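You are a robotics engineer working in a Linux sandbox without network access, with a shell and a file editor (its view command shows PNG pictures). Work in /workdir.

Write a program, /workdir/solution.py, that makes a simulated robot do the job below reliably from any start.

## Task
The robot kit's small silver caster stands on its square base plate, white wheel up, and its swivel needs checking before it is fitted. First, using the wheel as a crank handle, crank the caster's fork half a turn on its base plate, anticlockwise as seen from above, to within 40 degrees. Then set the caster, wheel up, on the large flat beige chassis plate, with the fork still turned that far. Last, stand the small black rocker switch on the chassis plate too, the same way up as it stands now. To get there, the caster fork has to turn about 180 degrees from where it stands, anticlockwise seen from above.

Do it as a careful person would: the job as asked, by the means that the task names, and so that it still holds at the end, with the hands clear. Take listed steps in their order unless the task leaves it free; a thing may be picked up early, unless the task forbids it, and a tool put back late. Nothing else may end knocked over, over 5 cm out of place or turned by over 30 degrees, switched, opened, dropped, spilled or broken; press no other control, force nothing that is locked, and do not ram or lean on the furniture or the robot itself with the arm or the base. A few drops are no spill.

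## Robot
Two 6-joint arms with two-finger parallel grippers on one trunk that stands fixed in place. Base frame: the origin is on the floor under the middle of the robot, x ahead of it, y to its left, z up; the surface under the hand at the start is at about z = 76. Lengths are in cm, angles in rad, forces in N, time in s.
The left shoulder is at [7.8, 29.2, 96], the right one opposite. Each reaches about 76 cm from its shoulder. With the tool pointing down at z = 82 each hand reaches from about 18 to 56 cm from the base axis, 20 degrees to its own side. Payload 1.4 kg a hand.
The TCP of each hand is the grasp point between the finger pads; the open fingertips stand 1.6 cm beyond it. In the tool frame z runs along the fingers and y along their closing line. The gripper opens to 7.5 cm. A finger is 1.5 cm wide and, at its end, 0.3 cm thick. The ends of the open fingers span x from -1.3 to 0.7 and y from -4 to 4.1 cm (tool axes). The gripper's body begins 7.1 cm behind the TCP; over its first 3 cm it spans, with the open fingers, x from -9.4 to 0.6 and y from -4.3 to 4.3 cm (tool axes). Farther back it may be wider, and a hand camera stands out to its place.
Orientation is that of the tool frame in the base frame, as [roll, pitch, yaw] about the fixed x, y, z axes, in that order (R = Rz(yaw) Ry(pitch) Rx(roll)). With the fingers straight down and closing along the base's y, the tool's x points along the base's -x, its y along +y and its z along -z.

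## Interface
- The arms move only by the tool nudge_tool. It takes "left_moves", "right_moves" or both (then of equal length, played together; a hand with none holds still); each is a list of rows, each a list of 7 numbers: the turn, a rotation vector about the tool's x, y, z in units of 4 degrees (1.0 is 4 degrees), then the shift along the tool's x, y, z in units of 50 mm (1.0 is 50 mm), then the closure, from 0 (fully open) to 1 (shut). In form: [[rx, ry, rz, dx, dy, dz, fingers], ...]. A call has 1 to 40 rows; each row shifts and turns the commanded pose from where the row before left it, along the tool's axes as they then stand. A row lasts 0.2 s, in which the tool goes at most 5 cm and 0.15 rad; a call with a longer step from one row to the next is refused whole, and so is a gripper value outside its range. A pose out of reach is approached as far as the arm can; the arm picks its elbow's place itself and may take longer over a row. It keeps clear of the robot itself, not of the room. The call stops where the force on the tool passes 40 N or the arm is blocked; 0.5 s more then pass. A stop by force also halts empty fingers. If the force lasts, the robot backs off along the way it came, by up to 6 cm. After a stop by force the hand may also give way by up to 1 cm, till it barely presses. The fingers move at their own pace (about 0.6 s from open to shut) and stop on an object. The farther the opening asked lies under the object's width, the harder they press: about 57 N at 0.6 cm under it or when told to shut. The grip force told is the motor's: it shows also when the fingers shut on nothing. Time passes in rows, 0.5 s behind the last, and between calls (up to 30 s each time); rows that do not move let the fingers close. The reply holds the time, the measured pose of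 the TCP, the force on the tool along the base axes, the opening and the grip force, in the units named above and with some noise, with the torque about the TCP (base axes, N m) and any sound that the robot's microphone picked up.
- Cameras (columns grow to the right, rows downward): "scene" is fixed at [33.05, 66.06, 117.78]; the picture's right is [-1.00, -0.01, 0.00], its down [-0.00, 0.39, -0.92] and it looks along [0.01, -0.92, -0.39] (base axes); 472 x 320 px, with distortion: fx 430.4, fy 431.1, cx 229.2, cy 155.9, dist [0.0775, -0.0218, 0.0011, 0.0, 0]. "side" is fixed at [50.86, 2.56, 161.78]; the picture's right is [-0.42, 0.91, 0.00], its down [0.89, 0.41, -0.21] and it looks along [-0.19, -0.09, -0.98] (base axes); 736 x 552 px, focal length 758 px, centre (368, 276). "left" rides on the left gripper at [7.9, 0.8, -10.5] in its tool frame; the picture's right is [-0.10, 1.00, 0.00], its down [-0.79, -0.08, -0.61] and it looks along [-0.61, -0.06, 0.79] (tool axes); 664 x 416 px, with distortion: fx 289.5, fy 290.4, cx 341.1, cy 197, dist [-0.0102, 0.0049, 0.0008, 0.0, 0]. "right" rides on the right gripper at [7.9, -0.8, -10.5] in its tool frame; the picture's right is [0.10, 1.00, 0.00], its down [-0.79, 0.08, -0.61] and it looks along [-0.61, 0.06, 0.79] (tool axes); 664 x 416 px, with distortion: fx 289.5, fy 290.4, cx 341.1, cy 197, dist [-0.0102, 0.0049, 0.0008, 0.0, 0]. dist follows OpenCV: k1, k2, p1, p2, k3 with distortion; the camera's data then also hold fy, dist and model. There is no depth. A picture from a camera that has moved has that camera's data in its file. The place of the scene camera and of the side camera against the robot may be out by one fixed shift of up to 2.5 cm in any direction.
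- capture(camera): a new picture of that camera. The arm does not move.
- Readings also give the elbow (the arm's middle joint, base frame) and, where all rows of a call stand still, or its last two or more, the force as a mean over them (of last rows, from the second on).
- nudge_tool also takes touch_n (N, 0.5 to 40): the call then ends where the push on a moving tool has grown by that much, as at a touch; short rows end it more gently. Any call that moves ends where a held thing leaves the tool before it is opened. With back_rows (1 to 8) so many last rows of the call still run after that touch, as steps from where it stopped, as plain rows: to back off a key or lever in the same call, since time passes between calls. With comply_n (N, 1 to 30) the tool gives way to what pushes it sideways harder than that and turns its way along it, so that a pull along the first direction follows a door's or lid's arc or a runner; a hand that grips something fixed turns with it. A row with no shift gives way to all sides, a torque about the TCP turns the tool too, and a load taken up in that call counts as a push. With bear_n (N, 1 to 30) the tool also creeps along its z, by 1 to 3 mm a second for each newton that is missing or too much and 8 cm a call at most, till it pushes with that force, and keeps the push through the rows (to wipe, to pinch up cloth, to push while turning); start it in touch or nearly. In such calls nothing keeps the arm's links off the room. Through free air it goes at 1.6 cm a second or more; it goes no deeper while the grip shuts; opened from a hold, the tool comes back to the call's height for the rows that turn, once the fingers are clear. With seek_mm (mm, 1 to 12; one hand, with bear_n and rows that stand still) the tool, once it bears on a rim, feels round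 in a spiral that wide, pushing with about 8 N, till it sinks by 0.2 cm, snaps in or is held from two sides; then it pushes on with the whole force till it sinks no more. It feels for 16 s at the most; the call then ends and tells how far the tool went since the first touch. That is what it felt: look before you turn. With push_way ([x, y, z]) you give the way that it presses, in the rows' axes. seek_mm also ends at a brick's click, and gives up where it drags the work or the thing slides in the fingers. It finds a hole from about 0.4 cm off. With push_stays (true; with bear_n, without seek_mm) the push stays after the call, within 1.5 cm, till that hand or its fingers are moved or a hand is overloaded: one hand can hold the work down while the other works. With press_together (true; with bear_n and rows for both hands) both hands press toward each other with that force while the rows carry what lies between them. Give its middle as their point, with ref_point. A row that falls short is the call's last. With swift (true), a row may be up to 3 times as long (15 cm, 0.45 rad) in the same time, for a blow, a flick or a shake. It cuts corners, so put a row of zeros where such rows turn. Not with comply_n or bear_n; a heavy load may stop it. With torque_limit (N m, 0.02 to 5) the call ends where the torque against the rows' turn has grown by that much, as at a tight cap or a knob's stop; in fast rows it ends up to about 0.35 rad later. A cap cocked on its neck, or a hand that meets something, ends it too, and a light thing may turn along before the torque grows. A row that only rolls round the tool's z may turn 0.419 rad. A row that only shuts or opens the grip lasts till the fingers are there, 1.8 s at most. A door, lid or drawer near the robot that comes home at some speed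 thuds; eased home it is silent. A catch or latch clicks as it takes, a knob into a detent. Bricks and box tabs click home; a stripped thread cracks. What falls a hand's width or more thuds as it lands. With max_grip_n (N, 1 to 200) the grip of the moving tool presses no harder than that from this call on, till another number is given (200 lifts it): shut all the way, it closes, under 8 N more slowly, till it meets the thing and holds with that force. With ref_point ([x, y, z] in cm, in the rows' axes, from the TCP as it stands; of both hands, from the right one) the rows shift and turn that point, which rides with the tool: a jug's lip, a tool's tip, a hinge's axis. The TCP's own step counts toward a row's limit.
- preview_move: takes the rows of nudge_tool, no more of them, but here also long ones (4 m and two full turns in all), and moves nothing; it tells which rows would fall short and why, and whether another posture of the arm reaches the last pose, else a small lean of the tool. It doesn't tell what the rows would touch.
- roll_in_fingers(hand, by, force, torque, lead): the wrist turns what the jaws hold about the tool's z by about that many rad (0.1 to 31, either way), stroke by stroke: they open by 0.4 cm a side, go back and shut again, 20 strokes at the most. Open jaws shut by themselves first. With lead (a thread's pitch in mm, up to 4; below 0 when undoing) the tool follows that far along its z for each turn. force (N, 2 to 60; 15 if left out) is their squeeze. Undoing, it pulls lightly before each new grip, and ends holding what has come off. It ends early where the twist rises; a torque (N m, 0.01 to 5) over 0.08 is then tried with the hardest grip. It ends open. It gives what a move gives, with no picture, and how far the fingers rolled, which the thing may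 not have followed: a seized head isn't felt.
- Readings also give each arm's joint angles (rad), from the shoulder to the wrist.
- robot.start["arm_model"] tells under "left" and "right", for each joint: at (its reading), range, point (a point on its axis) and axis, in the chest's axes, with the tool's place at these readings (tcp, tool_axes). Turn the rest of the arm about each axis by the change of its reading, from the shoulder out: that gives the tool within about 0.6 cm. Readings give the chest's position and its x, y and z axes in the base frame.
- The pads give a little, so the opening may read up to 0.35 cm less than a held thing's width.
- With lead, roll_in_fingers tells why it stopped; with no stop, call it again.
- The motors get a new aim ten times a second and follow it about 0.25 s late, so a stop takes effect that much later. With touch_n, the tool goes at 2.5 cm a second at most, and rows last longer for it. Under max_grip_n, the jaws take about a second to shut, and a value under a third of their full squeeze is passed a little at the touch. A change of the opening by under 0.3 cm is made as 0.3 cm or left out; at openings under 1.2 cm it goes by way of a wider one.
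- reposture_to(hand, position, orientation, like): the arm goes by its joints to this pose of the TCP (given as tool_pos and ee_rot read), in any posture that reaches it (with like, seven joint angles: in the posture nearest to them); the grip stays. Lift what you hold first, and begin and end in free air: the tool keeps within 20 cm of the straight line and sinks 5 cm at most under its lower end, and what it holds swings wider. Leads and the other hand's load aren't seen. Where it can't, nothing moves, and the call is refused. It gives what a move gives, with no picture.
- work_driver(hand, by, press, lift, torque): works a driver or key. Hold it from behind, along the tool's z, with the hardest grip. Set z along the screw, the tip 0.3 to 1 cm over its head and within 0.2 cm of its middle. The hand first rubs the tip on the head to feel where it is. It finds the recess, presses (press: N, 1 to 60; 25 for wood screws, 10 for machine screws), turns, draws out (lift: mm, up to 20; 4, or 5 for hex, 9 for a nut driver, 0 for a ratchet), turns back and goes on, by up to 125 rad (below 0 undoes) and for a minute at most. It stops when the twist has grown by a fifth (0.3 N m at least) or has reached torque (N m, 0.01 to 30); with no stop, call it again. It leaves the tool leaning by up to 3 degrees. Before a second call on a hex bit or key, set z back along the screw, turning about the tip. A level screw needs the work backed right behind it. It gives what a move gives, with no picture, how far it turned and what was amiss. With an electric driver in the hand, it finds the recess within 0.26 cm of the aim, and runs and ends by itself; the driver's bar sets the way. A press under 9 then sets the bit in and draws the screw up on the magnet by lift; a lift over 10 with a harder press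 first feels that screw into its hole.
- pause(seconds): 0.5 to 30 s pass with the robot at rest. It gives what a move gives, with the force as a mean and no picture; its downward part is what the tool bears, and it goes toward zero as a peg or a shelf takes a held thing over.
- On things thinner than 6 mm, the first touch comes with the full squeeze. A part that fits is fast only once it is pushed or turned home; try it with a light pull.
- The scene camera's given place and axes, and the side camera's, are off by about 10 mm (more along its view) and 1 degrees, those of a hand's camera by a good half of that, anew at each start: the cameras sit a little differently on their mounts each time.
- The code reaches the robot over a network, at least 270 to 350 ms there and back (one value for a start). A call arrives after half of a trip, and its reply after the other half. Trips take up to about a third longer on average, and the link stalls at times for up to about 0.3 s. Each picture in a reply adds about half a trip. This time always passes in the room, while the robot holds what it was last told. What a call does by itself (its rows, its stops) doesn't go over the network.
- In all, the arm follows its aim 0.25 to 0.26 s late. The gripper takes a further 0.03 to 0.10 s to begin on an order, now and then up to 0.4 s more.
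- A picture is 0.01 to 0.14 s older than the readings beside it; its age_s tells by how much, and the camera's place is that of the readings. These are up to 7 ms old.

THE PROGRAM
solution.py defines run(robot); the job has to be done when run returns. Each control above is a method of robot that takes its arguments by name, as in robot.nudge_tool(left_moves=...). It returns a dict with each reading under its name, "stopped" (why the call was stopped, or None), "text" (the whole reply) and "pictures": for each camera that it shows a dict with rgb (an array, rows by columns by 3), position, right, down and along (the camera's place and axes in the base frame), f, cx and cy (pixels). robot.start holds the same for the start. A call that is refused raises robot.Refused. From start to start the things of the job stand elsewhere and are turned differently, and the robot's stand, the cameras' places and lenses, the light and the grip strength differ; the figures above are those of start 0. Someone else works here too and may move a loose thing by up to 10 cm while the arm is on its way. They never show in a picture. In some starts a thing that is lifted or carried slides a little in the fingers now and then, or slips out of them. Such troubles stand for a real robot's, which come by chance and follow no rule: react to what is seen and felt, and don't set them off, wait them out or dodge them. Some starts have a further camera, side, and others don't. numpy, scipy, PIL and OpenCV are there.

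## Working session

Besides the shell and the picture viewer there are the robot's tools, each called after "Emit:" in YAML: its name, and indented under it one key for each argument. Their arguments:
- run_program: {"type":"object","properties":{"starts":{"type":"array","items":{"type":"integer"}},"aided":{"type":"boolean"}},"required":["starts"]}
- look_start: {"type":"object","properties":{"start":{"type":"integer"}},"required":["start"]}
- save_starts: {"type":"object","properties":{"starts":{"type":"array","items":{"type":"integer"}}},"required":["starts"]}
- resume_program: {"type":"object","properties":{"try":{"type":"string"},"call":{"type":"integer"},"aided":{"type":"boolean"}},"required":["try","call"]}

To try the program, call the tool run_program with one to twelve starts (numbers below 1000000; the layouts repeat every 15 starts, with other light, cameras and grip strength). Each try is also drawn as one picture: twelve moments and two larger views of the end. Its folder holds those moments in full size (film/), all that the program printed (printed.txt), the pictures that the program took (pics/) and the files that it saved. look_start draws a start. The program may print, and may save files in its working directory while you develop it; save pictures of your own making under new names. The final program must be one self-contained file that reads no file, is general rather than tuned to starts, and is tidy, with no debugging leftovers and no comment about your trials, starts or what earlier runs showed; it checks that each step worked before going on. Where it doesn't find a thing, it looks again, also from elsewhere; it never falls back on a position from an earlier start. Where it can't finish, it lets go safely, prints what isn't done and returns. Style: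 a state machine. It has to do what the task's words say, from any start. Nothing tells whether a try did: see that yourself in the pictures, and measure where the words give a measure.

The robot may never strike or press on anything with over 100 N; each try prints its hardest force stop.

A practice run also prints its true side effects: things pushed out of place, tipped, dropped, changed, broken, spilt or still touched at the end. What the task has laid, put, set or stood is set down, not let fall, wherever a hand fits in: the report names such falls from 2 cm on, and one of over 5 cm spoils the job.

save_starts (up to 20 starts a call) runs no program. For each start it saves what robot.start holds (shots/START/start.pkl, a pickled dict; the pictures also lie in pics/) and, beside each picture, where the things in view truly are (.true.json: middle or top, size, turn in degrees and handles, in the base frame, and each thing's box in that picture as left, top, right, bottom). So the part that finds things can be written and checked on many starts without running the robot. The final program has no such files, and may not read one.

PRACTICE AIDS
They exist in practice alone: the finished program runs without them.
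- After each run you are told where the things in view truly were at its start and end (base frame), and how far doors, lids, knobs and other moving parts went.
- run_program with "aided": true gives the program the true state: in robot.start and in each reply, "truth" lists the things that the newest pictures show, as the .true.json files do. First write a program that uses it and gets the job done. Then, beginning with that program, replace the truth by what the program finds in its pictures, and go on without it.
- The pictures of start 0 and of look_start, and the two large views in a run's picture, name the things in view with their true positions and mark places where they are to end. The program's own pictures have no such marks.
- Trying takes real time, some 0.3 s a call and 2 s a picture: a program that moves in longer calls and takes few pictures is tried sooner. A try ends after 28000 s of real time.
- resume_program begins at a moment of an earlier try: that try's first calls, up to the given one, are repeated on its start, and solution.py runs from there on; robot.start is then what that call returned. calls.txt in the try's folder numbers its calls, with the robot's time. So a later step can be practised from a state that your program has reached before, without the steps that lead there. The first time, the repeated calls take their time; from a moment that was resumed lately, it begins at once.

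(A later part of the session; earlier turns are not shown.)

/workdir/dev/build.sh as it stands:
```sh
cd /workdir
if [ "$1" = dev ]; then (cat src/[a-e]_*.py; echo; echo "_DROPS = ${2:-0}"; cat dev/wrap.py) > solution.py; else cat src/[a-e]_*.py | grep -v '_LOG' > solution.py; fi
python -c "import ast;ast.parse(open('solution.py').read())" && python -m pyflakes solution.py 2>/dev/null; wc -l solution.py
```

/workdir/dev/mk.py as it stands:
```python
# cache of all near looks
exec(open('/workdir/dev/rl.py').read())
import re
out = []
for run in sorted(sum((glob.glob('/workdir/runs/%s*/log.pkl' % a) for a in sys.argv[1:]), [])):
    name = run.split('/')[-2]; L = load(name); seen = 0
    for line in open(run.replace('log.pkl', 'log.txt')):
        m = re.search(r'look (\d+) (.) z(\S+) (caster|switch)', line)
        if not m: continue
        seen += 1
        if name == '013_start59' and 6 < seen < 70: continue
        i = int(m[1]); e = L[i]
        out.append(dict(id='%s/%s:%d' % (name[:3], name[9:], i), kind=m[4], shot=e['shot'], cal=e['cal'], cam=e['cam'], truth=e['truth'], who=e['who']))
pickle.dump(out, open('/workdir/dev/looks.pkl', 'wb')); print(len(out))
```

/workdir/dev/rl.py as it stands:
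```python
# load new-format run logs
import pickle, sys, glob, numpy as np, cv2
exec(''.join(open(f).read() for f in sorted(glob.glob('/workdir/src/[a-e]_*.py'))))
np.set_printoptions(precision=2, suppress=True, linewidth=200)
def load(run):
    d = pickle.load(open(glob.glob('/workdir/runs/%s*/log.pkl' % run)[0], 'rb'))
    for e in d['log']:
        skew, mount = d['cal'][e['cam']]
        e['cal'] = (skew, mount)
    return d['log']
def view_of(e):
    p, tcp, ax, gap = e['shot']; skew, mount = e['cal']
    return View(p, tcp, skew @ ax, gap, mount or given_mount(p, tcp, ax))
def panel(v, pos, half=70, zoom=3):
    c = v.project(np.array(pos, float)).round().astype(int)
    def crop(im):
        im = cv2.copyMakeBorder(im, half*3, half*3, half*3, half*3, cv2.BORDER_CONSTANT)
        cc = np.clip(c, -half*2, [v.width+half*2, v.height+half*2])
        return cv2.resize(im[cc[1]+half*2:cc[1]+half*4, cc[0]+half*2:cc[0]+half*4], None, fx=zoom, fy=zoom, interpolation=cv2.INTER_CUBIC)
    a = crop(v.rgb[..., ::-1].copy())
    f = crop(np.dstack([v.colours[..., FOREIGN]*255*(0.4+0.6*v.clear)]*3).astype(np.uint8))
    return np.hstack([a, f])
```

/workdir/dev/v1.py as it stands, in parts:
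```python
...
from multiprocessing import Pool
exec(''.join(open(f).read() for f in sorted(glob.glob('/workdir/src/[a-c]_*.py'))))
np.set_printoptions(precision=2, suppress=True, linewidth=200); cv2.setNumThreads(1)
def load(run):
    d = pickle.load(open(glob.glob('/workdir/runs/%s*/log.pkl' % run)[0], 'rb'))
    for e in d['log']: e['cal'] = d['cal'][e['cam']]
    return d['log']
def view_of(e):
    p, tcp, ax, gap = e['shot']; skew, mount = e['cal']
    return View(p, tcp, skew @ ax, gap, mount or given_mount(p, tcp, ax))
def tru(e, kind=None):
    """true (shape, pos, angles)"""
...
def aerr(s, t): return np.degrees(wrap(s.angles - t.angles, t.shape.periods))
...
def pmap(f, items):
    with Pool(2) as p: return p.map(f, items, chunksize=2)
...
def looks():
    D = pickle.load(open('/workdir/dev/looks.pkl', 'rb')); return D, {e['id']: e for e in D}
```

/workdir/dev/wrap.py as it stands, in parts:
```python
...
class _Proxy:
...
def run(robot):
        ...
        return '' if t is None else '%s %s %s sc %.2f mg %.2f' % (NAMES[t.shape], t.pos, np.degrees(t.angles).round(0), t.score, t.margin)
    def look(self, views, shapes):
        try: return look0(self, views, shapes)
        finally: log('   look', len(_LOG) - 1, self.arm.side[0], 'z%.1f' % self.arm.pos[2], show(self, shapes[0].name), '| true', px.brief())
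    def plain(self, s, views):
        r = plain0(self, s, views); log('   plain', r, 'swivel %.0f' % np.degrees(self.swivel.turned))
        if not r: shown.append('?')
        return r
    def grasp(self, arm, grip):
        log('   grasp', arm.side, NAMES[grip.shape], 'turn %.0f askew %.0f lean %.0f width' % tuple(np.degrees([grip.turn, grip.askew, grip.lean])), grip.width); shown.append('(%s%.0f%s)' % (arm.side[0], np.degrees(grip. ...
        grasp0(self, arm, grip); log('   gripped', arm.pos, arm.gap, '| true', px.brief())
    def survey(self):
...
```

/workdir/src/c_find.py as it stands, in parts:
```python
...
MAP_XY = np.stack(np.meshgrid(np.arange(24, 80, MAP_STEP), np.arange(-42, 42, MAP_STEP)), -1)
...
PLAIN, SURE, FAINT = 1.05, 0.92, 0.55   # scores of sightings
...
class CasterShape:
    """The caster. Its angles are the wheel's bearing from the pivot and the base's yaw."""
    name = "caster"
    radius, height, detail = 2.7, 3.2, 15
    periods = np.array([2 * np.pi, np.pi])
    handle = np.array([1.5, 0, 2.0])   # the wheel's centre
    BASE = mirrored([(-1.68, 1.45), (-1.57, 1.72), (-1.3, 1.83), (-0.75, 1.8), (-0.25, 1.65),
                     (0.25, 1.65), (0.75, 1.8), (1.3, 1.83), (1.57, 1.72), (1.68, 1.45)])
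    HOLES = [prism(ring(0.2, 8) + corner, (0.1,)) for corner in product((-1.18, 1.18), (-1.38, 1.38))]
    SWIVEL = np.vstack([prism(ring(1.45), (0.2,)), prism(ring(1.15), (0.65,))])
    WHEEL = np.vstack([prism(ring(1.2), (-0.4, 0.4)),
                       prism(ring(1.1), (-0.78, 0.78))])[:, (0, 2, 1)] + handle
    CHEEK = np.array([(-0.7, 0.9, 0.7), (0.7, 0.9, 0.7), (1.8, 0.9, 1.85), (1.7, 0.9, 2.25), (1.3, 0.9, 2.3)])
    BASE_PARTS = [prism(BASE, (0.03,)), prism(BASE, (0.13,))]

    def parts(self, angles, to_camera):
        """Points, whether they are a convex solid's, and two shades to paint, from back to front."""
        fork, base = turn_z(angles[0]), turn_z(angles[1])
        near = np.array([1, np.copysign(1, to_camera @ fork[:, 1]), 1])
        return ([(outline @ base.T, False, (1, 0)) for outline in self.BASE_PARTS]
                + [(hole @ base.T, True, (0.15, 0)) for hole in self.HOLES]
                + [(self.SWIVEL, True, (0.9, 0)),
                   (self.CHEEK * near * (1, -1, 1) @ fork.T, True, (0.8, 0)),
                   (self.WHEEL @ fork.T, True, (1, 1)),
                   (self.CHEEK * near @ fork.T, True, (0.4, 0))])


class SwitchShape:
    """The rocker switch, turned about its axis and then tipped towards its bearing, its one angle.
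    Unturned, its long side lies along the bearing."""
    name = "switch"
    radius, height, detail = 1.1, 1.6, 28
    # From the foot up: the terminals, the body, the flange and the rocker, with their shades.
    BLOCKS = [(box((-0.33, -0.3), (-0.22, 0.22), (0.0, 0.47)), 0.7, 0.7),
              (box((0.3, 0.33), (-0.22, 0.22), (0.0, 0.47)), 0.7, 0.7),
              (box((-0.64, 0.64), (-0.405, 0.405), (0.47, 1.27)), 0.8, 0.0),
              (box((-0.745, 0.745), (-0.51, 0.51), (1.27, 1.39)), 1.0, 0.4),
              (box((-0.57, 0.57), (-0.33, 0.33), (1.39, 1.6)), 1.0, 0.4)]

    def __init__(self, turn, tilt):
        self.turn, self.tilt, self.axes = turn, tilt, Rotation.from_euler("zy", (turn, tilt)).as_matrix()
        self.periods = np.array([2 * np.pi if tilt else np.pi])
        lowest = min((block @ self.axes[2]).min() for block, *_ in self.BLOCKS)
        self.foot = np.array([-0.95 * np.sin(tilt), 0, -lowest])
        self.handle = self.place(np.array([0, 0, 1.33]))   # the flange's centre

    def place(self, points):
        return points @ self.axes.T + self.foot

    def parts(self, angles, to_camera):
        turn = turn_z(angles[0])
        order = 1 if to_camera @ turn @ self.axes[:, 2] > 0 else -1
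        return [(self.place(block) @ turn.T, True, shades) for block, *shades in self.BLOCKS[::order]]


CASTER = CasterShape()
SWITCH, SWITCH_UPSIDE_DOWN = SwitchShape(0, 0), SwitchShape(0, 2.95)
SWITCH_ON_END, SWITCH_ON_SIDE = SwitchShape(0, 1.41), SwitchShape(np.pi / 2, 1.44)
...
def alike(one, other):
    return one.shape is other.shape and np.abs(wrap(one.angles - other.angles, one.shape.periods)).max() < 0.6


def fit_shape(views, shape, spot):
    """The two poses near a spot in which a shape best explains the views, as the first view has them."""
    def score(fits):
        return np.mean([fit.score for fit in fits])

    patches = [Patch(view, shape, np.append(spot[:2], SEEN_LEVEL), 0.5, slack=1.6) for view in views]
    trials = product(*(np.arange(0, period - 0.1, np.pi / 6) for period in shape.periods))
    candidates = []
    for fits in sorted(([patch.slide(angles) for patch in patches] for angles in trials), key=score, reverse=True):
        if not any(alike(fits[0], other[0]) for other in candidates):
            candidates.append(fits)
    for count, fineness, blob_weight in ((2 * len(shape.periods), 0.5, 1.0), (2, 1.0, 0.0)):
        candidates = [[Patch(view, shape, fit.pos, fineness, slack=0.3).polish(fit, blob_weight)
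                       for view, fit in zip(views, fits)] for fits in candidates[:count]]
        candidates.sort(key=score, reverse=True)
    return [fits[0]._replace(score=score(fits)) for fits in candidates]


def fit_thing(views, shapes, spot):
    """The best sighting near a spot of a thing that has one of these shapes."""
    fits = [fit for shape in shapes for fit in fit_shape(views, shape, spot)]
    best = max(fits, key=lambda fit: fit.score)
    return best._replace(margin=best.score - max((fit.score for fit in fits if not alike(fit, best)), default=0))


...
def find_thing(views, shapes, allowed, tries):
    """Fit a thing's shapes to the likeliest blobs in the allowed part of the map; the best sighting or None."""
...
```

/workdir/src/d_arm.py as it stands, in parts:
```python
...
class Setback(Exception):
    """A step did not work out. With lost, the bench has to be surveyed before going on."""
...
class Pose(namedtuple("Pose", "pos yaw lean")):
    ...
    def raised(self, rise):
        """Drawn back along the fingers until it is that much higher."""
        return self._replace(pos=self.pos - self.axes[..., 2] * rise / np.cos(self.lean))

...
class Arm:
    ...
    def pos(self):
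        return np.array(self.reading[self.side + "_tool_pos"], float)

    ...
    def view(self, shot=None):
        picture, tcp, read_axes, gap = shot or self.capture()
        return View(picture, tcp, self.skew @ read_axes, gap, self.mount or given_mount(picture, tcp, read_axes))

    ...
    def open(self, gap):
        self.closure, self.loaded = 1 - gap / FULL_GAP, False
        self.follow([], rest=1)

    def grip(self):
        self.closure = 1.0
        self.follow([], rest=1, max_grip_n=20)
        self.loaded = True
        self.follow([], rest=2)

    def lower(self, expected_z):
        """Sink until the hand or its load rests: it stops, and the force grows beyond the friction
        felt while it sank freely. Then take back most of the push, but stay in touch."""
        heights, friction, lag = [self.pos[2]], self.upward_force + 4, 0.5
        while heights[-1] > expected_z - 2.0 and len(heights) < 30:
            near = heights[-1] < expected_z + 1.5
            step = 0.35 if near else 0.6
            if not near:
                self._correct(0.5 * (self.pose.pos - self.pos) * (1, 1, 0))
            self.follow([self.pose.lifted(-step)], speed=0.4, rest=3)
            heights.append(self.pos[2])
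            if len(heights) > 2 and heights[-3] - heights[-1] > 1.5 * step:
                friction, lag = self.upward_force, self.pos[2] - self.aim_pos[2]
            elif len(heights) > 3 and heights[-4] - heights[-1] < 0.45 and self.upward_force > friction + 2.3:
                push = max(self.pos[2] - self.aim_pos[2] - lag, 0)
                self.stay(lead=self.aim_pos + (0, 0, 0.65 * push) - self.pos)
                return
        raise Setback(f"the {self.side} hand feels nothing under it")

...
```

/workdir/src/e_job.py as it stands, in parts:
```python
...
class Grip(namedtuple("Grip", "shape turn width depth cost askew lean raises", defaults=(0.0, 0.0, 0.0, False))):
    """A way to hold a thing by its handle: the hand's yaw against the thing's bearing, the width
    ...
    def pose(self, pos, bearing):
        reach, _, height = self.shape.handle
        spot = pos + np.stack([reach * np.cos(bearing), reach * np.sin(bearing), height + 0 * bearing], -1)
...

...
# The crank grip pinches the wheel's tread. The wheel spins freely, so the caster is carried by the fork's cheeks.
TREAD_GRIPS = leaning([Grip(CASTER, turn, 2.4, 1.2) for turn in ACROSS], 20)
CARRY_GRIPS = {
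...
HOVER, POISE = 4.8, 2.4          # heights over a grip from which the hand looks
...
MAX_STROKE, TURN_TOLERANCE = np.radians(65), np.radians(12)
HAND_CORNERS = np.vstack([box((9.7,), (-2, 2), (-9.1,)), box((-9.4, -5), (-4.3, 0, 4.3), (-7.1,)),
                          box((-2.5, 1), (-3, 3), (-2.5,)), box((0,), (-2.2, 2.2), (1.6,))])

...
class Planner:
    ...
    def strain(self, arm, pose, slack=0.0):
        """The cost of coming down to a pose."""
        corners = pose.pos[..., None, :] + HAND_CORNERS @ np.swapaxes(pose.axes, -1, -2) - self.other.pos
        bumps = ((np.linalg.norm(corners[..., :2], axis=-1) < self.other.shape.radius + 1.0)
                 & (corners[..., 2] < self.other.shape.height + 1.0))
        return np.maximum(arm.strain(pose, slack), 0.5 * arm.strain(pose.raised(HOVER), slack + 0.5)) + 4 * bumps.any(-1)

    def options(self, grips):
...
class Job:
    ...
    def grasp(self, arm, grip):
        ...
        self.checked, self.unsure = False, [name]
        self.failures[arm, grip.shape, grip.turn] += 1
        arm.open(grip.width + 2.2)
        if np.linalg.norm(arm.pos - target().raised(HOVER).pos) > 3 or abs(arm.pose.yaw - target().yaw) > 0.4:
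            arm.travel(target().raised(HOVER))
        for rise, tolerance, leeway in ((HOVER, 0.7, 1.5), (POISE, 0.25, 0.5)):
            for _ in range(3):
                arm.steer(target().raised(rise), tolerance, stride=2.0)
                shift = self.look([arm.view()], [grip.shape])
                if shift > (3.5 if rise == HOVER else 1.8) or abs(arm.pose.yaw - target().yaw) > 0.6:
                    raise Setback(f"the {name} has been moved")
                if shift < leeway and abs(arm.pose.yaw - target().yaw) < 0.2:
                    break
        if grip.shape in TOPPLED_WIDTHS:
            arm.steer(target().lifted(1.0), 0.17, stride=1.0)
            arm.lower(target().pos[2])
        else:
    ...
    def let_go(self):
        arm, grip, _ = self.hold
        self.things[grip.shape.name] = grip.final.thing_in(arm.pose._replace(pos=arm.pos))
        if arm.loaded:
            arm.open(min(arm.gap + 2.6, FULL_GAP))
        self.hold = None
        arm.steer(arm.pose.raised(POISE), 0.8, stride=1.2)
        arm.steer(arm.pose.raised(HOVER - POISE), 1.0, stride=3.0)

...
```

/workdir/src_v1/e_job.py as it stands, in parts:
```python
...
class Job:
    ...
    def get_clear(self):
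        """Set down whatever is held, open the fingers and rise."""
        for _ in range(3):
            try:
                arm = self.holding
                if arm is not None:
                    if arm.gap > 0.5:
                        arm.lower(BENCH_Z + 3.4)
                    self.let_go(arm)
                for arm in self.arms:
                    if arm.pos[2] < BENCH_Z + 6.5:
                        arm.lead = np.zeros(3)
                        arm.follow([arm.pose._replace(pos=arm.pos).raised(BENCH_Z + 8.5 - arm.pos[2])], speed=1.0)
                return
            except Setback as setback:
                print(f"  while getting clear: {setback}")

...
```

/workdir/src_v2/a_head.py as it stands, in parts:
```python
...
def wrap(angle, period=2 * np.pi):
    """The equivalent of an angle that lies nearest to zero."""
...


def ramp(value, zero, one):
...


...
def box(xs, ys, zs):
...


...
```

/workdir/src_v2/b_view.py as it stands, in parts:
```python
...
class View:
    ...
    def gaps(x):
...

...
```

```bash
cd /workdir; cat > dev/ed.py <<'E'
def sub(f,a,b):
    f='/workdir/'+(f if '/' in f else __import__('glob').glob('/workdir/src/%s_*.py'%f)[0][9:]); s=open(f).read(); assert s.count(a)==1,(f,a,s.count(a)); open(f,'w').write(s.replace(a,b))
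E
python - <<'E'
exec(open('dev/ed.py').read())
sub('e','Grip(CASTER, turn, 2.4, 1.2)','Grip(CASTER, turn, 2.4, 0.95)')
sub('e','''        if arm.loaded:
            arm.open(''','''        if arm.gap > 0.5:
            arm.open(''')
sub('e','''HAND_CORNERS = np.vstack([box((9.7,), (-2, 2), (-9.1,)), box((-9.4, -5), (-4.3, 0, 4.3), (-7.1,)),
                          box((-2.5, 1), (-3, 3), (-2.5,)), box((0,), (-2.2, 2.2), (1.6,))])''',
'''HAND_CORNERS = np.vstack([box((9.7,), (-2, 2), (-9.1,)), box((-9.4, -7, -4.5), (-4.3, 0, 4.3), (-7.1,)),
                          box((-4.5,), (-3, 3), (-4.7,)), box((-2.5, 1), (-3, 3), (-2.5,)),
                          box((0,), (-2.2, 2.2), (1.6,))])''')
sub('e','''        bumps = ((np.linalg.norm(corners[..., :2], axis=-1) < self.other.shape.radius + 1.0)
                 & (corners[..., 2] < self.other.shape.height + 1.0))
        return np.maximum(arm.strain(pose, slack), 0.5 * arm.strain(pose.raised(HOVER), slack + 0.5)) + 4 * bumps.any(-1)
''','''        gaps = np.maximum(np.hypot(corners[..., 0], corners[..., 1]) - self.other.shape.radius,
                          corners[..., 2] - self.other.shape.height)
        return (np.maximum(arm.strain(pose, slack), 0.5 * arm.strain(pose.raised(HOVER), slack + 0.5))
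                + 8 * ramp(gaps.min(-1), 2.2, 0.2) ** 2)
''')
sub('d','''                push = max(self.pos[2]''','''                if heights[-1] > expected_z + 1.2:
                    raise Setback(f"the {self.side} hand rests too high")
                push = max(self.pos[2]''')
sub('c','''def fit_shape(views, shape, spot):
    """The two poses near a spot in which a shape best explains the views, as the first view has them."""''',
'''def fit_shape(views, shape, spot, known_angles=None):
    """The best poses, two at most, in which a shape near a spot explains the views; as the first view has them."""''')
sub('c','''    trials = product(*(np.arange(0, period - 0.1, np.pi / 6) for period in shape.periods))
''','''    all_angles = product(*(np.arange(0, period - 0.1, np.pi / 6) for period in shape.periods))
    trials = all_angles if known_angles is None else [known_angles]
''')
sub('e','''    def look(self, views, shapes):
        """Find a thing again from nearby; gives how far it is from where it was."""
        name = shapes[0].name
        before = self.things[name]
        sighting = fit_thing(views, shapes, before.pos)
        if sighting.score < SURE:
            around = np.linalg.norm(MAP_XY - before.pos[:2], axis=-1) < 13
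            found = find_thing(views[:1], shapes, around, tries=4) or sighting
            sighting = max(sighting, found, key=lambda candidate: candidate.score)
''','''    def look(self, views, shapes, trust=False):
        """Find a thing again from nearby; gives how far it is from where it was. With trust, it is
        taken to be turned as before unless something else fits clearly better."""
        name = shapes[0].name
        before = self.things[name]
        sighting = fit_thing(views, shapes, before.pos)
        if sighting.score < SURE:
            around = np.linalg.norm(MAP_XY - before.pos[:2], axis=-1) < 13
            found = find_thing(views[:1], shapes, around, tries=4) or sighting
            sighting = max(sighting, found, key=lambda candidate: candidate.score)
        if trust and not alike(sighting, before):
            unturned, = fit_shape(views, before.shape, before.pos, before.angles)
            sighting = unturned if unturned.score > sighting.score - 0.15 else sighting
''')
sub('e','self.look([arm.view()], [grip.shape])','self.look([arm.view()], [grip.shape], trust=True)')
sub('dev/wrap.py','''def look(self, views, shapes):
        try: return look0(self, views, shapes)''','''def look(self, views, shapes, **k):
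        try: return look0(self, views, shapes, **k)''')
E
cat > dev/v10.py <<'E'
exec(open('/workdir/dev/v1.py').read())
L=load('015_start65')
for i in (37,42,47):
    e=L[i]; v=view_of(e); c=np.array(e['truth']['rocker switch']['centre'])
    f=fit_shape([v],SWITCH_ON_SIDE,c,np.radians([106]))[0]; print(f.pos,np.degrees(f.angles),f.score,c)
E
python dev/v10.py; time python dev/t_plan.py
```

```text
[ 40.32 -14.78  76.44] [107.57] 0.9033032161156833 [ 40.5 -15.6  76.8]
[ 40.37 -14.76  76.65] [107.82] 0.8747822882574663 [ 40.5 -15.6  76.8]
[ 40.36 -14.79  76.48] [106.88] 0.8594274040605736 [ 40.5 -15.6  76.8]
47.255910760338224 49.57082603676661
 0 l0 l0 l0 c:l15>-4.3[0.6] s:l10>(36,6)[3.9] s:r10>5.8[1.7 d6.0]
 1 l0 l5 l5 c:l10>(46,12)[5.7] c:r25>-2.0[3.3 d6.0] s:r20>5.8[3.3 d6.0]
 2 c:l25>(42,-8)[2.3 d6.0] r0 r0 r0 c:r5>-2.0[0.2] s:l10>(40,0)[3.9] s:r10>5.8[0.7]
 3 r10 r0 c:r20>(42,-6)[1.4 d5.4] r0 r5 c:r0>-2.0[0.3] s:r20>5.8[1.9]
 4 l5 l0 l5 l5 c:r20>-2.0[1.4 d6.0] s:r15>5.8[2.2]
 5 c:r30>(42,-4)[3.6] r0 r5 r5 c:r5>-2.0[0.4] s:r15>5.8[1.7]
 6 c:l5>(38,8)[0.9] l0 l0 l0 c:r15>-2.0[1.0] s:l20>5.8[2.3]
 7 c:l25>(42,-6)[3.2] r5 r0 r0 r5 c:r0>-2.0[0.5] s:l5>(40,0)[3.7] s:r10>5.8[0.7 d6.0]
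 8 l0 l0 l0 c:r15>-2.0[1.4] s:r20>5.8[4.1 d6.0]
 9 c:l20>(42,10)[1.6] l0 l0 l0 c:l30>-4.3[3.0 d6.0] s:r10>5.8[0.8 d6.0]
10 l0 l0 l0 c:l25>-2.0[3.7 d6.0] s:r15>5.8[1.1]
11 l0 l0 l0 l0 c:r20>-2.0[1.7] s:r0>5.8[0.4]
12 c:l40>(46,-12)[6.0] r0 r5 r5 c:r25>-2.0[2.4] s:r20>5.8[2.2 d6.0]
13 l10 l10 l10 l5 c:l25>-4.3[2.0] s:r20>5.8[3.2 d6.0]
14 l5 l0 l5 l5 c:l30>-4.3[4.8 d6.0] s:r25>5.8[3.7]
real	0m8.021s
user	0m13.847s
sys	0m0.737s
```

```bash
cd /workdir; python - <<'E'
exec(open('dev/ed.py').read())
sub('c','np.arange(0, period - 0.1, np.pi / 6) for period','np.arange(0, period - 0.1, shape.angle_step) for period')
sub('c','radius, height, detail = 2.7, 3.2, 15','radius, height, detail, angle_step = 2.7, 3.2, 15, np.pi / 6')
sub('c','radius, height, detail = 1.1, 1.6, 28','radius, height, detail, angle_step = 1.1, 1.6, 28, np.pi / 12')
E
python dev/mk.py 010 011 012 013 014 015; cat > dev/v8.py <<'E'
exec(open('/workdir/dev/v1.py').read())
D,BY=looks()
S=[e for e in D if e['kind']=='switch']; T=np.array([e['truth']['rocker switch'].get('tilt',0) for e in S])
S=[e for i,(e,t) in enumerate(zip(S,T)) if t>30 or i%5==0]; SS=(SWITCH,SWITCH_ON_END,SWITCH_ON_SIDE,SWITCH_UPSIDE_DOWN)
def kind(e): return 3 if e['truth']['rocker switch'].get('tilt',0)>130 else SS.index(tru(e).shape)
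def one(e):
    v=view_of(e); c=np.array(e['truth']['rocker switch']['centre'])
    F=[fit_shape([v],sh,c)[0] for sh in SS]; k=kind(e)
    return [f.score for f in F]+[abs(aerr(F[k],tru(e))[0]) if k in (1,2) else 0]
K=np.array([kind(e) for e in S])
for st in (6,12):
  SwitchShape.angle_step=np.pi/st; t0=time.time()
  R=np.array(pmap(one,S)); print(st,'%.0fs'%(time.time()-t0))
  for k in range(4):
    r=R[K==k]; m=r[:,k]-np.delete(r[:,:4],k,1).max(1); print(k,len(r),'score',np.percentile(r[:,k],[0,10,50]),'margin',np.percentile(m,[0,10,25,50]),'wrong',(m<0).sum(),'angle>20',(r[:,4]>20).sum())
E
time python dev/v8.py
```

```text
723
6 100s
0 24 score [1.03 1.16 1.27] margin [0.13 0.2  0.23 0.25] wrong 0 angle>20 0
1 25 score [0.95 1.11 1.18] margin [0.09 0.15 0.17 0.22] wrong 0 angle>20 0
2 62 score [0.58 0.63 0.94] margin [-0.27 -0.23 -0.15  0.1 ] wrong 20 angle>20 22
3 30 score [0.85 1.01 1.17] margin [-0.04  0.    0.03  0.07] wrong 2 angle>20 0
12 117s
0 24 score [1.04 1.16 1.27] margin [0.13 0.21 0.23 0.25] wrong 0 angle>20 0
1 25 score [0.95 1.12 1.19] margin [0.09 0.14 0.17 0.22] wrong 0 angle>20 0
2 62 score [0.77 0.83 0.94] margin [-0.02  0.02  0.06  0.11] wrong 5 angle>20 1
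3 30 score [0.85 1.01 1.17] margin [-0.04  0.    0.02  0.07] wrong 2 angle>20 0
real	3m38.003s
user	7m6.937s
sys	0m2.161s
```

```bash
cd /workdir; python - <<'E'
exec(open('dev/ed.py').read())
sub('c','''def fit_shape(views, shape, spot, known_angles=None):
    """The best poses, two at most, in which a shape near a spot explains the views; as the first view has them."""''','''def fit_shape(views, shape, spot):
    """The two poses near a spot in which a shape best explains the views, as the first view has them."""''')
sub('c','''    all_angles = product(*(np.arange(0, period - 0.1, shape.angle_step) for period in shape.periods))
    trials = all_angles if known_angles is None else [known_angles]
''','''    trials = product(*(np.arange(0, period - 0.1, shape.angle_step) for period in shape.periods))
''')
sub('e','''    def look(self, views, shapes, trust=False):
        """Find a thing again from nearby; gives how far it is from where it was. With trust, it is
        taken to be turned as before unless something else fits clearly better."""''','''    def look(self, views, shapes):
        """Find a thing again from nearby; gives how far it is from where it was."""''')
sub('e','''        if trust and not alike(sighting, before):
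            unturned, = fit_shape(views, before.shape, before.pos, before.angles)
            sighting = unturned if unturned.score > sighting.score - 0.15 else sighting
''','')
sub('e','[grip.shape], trust=True)','[grip.shape])')
E
sh dev/build.sh dev 0
```

```text
1356 solution.py
```

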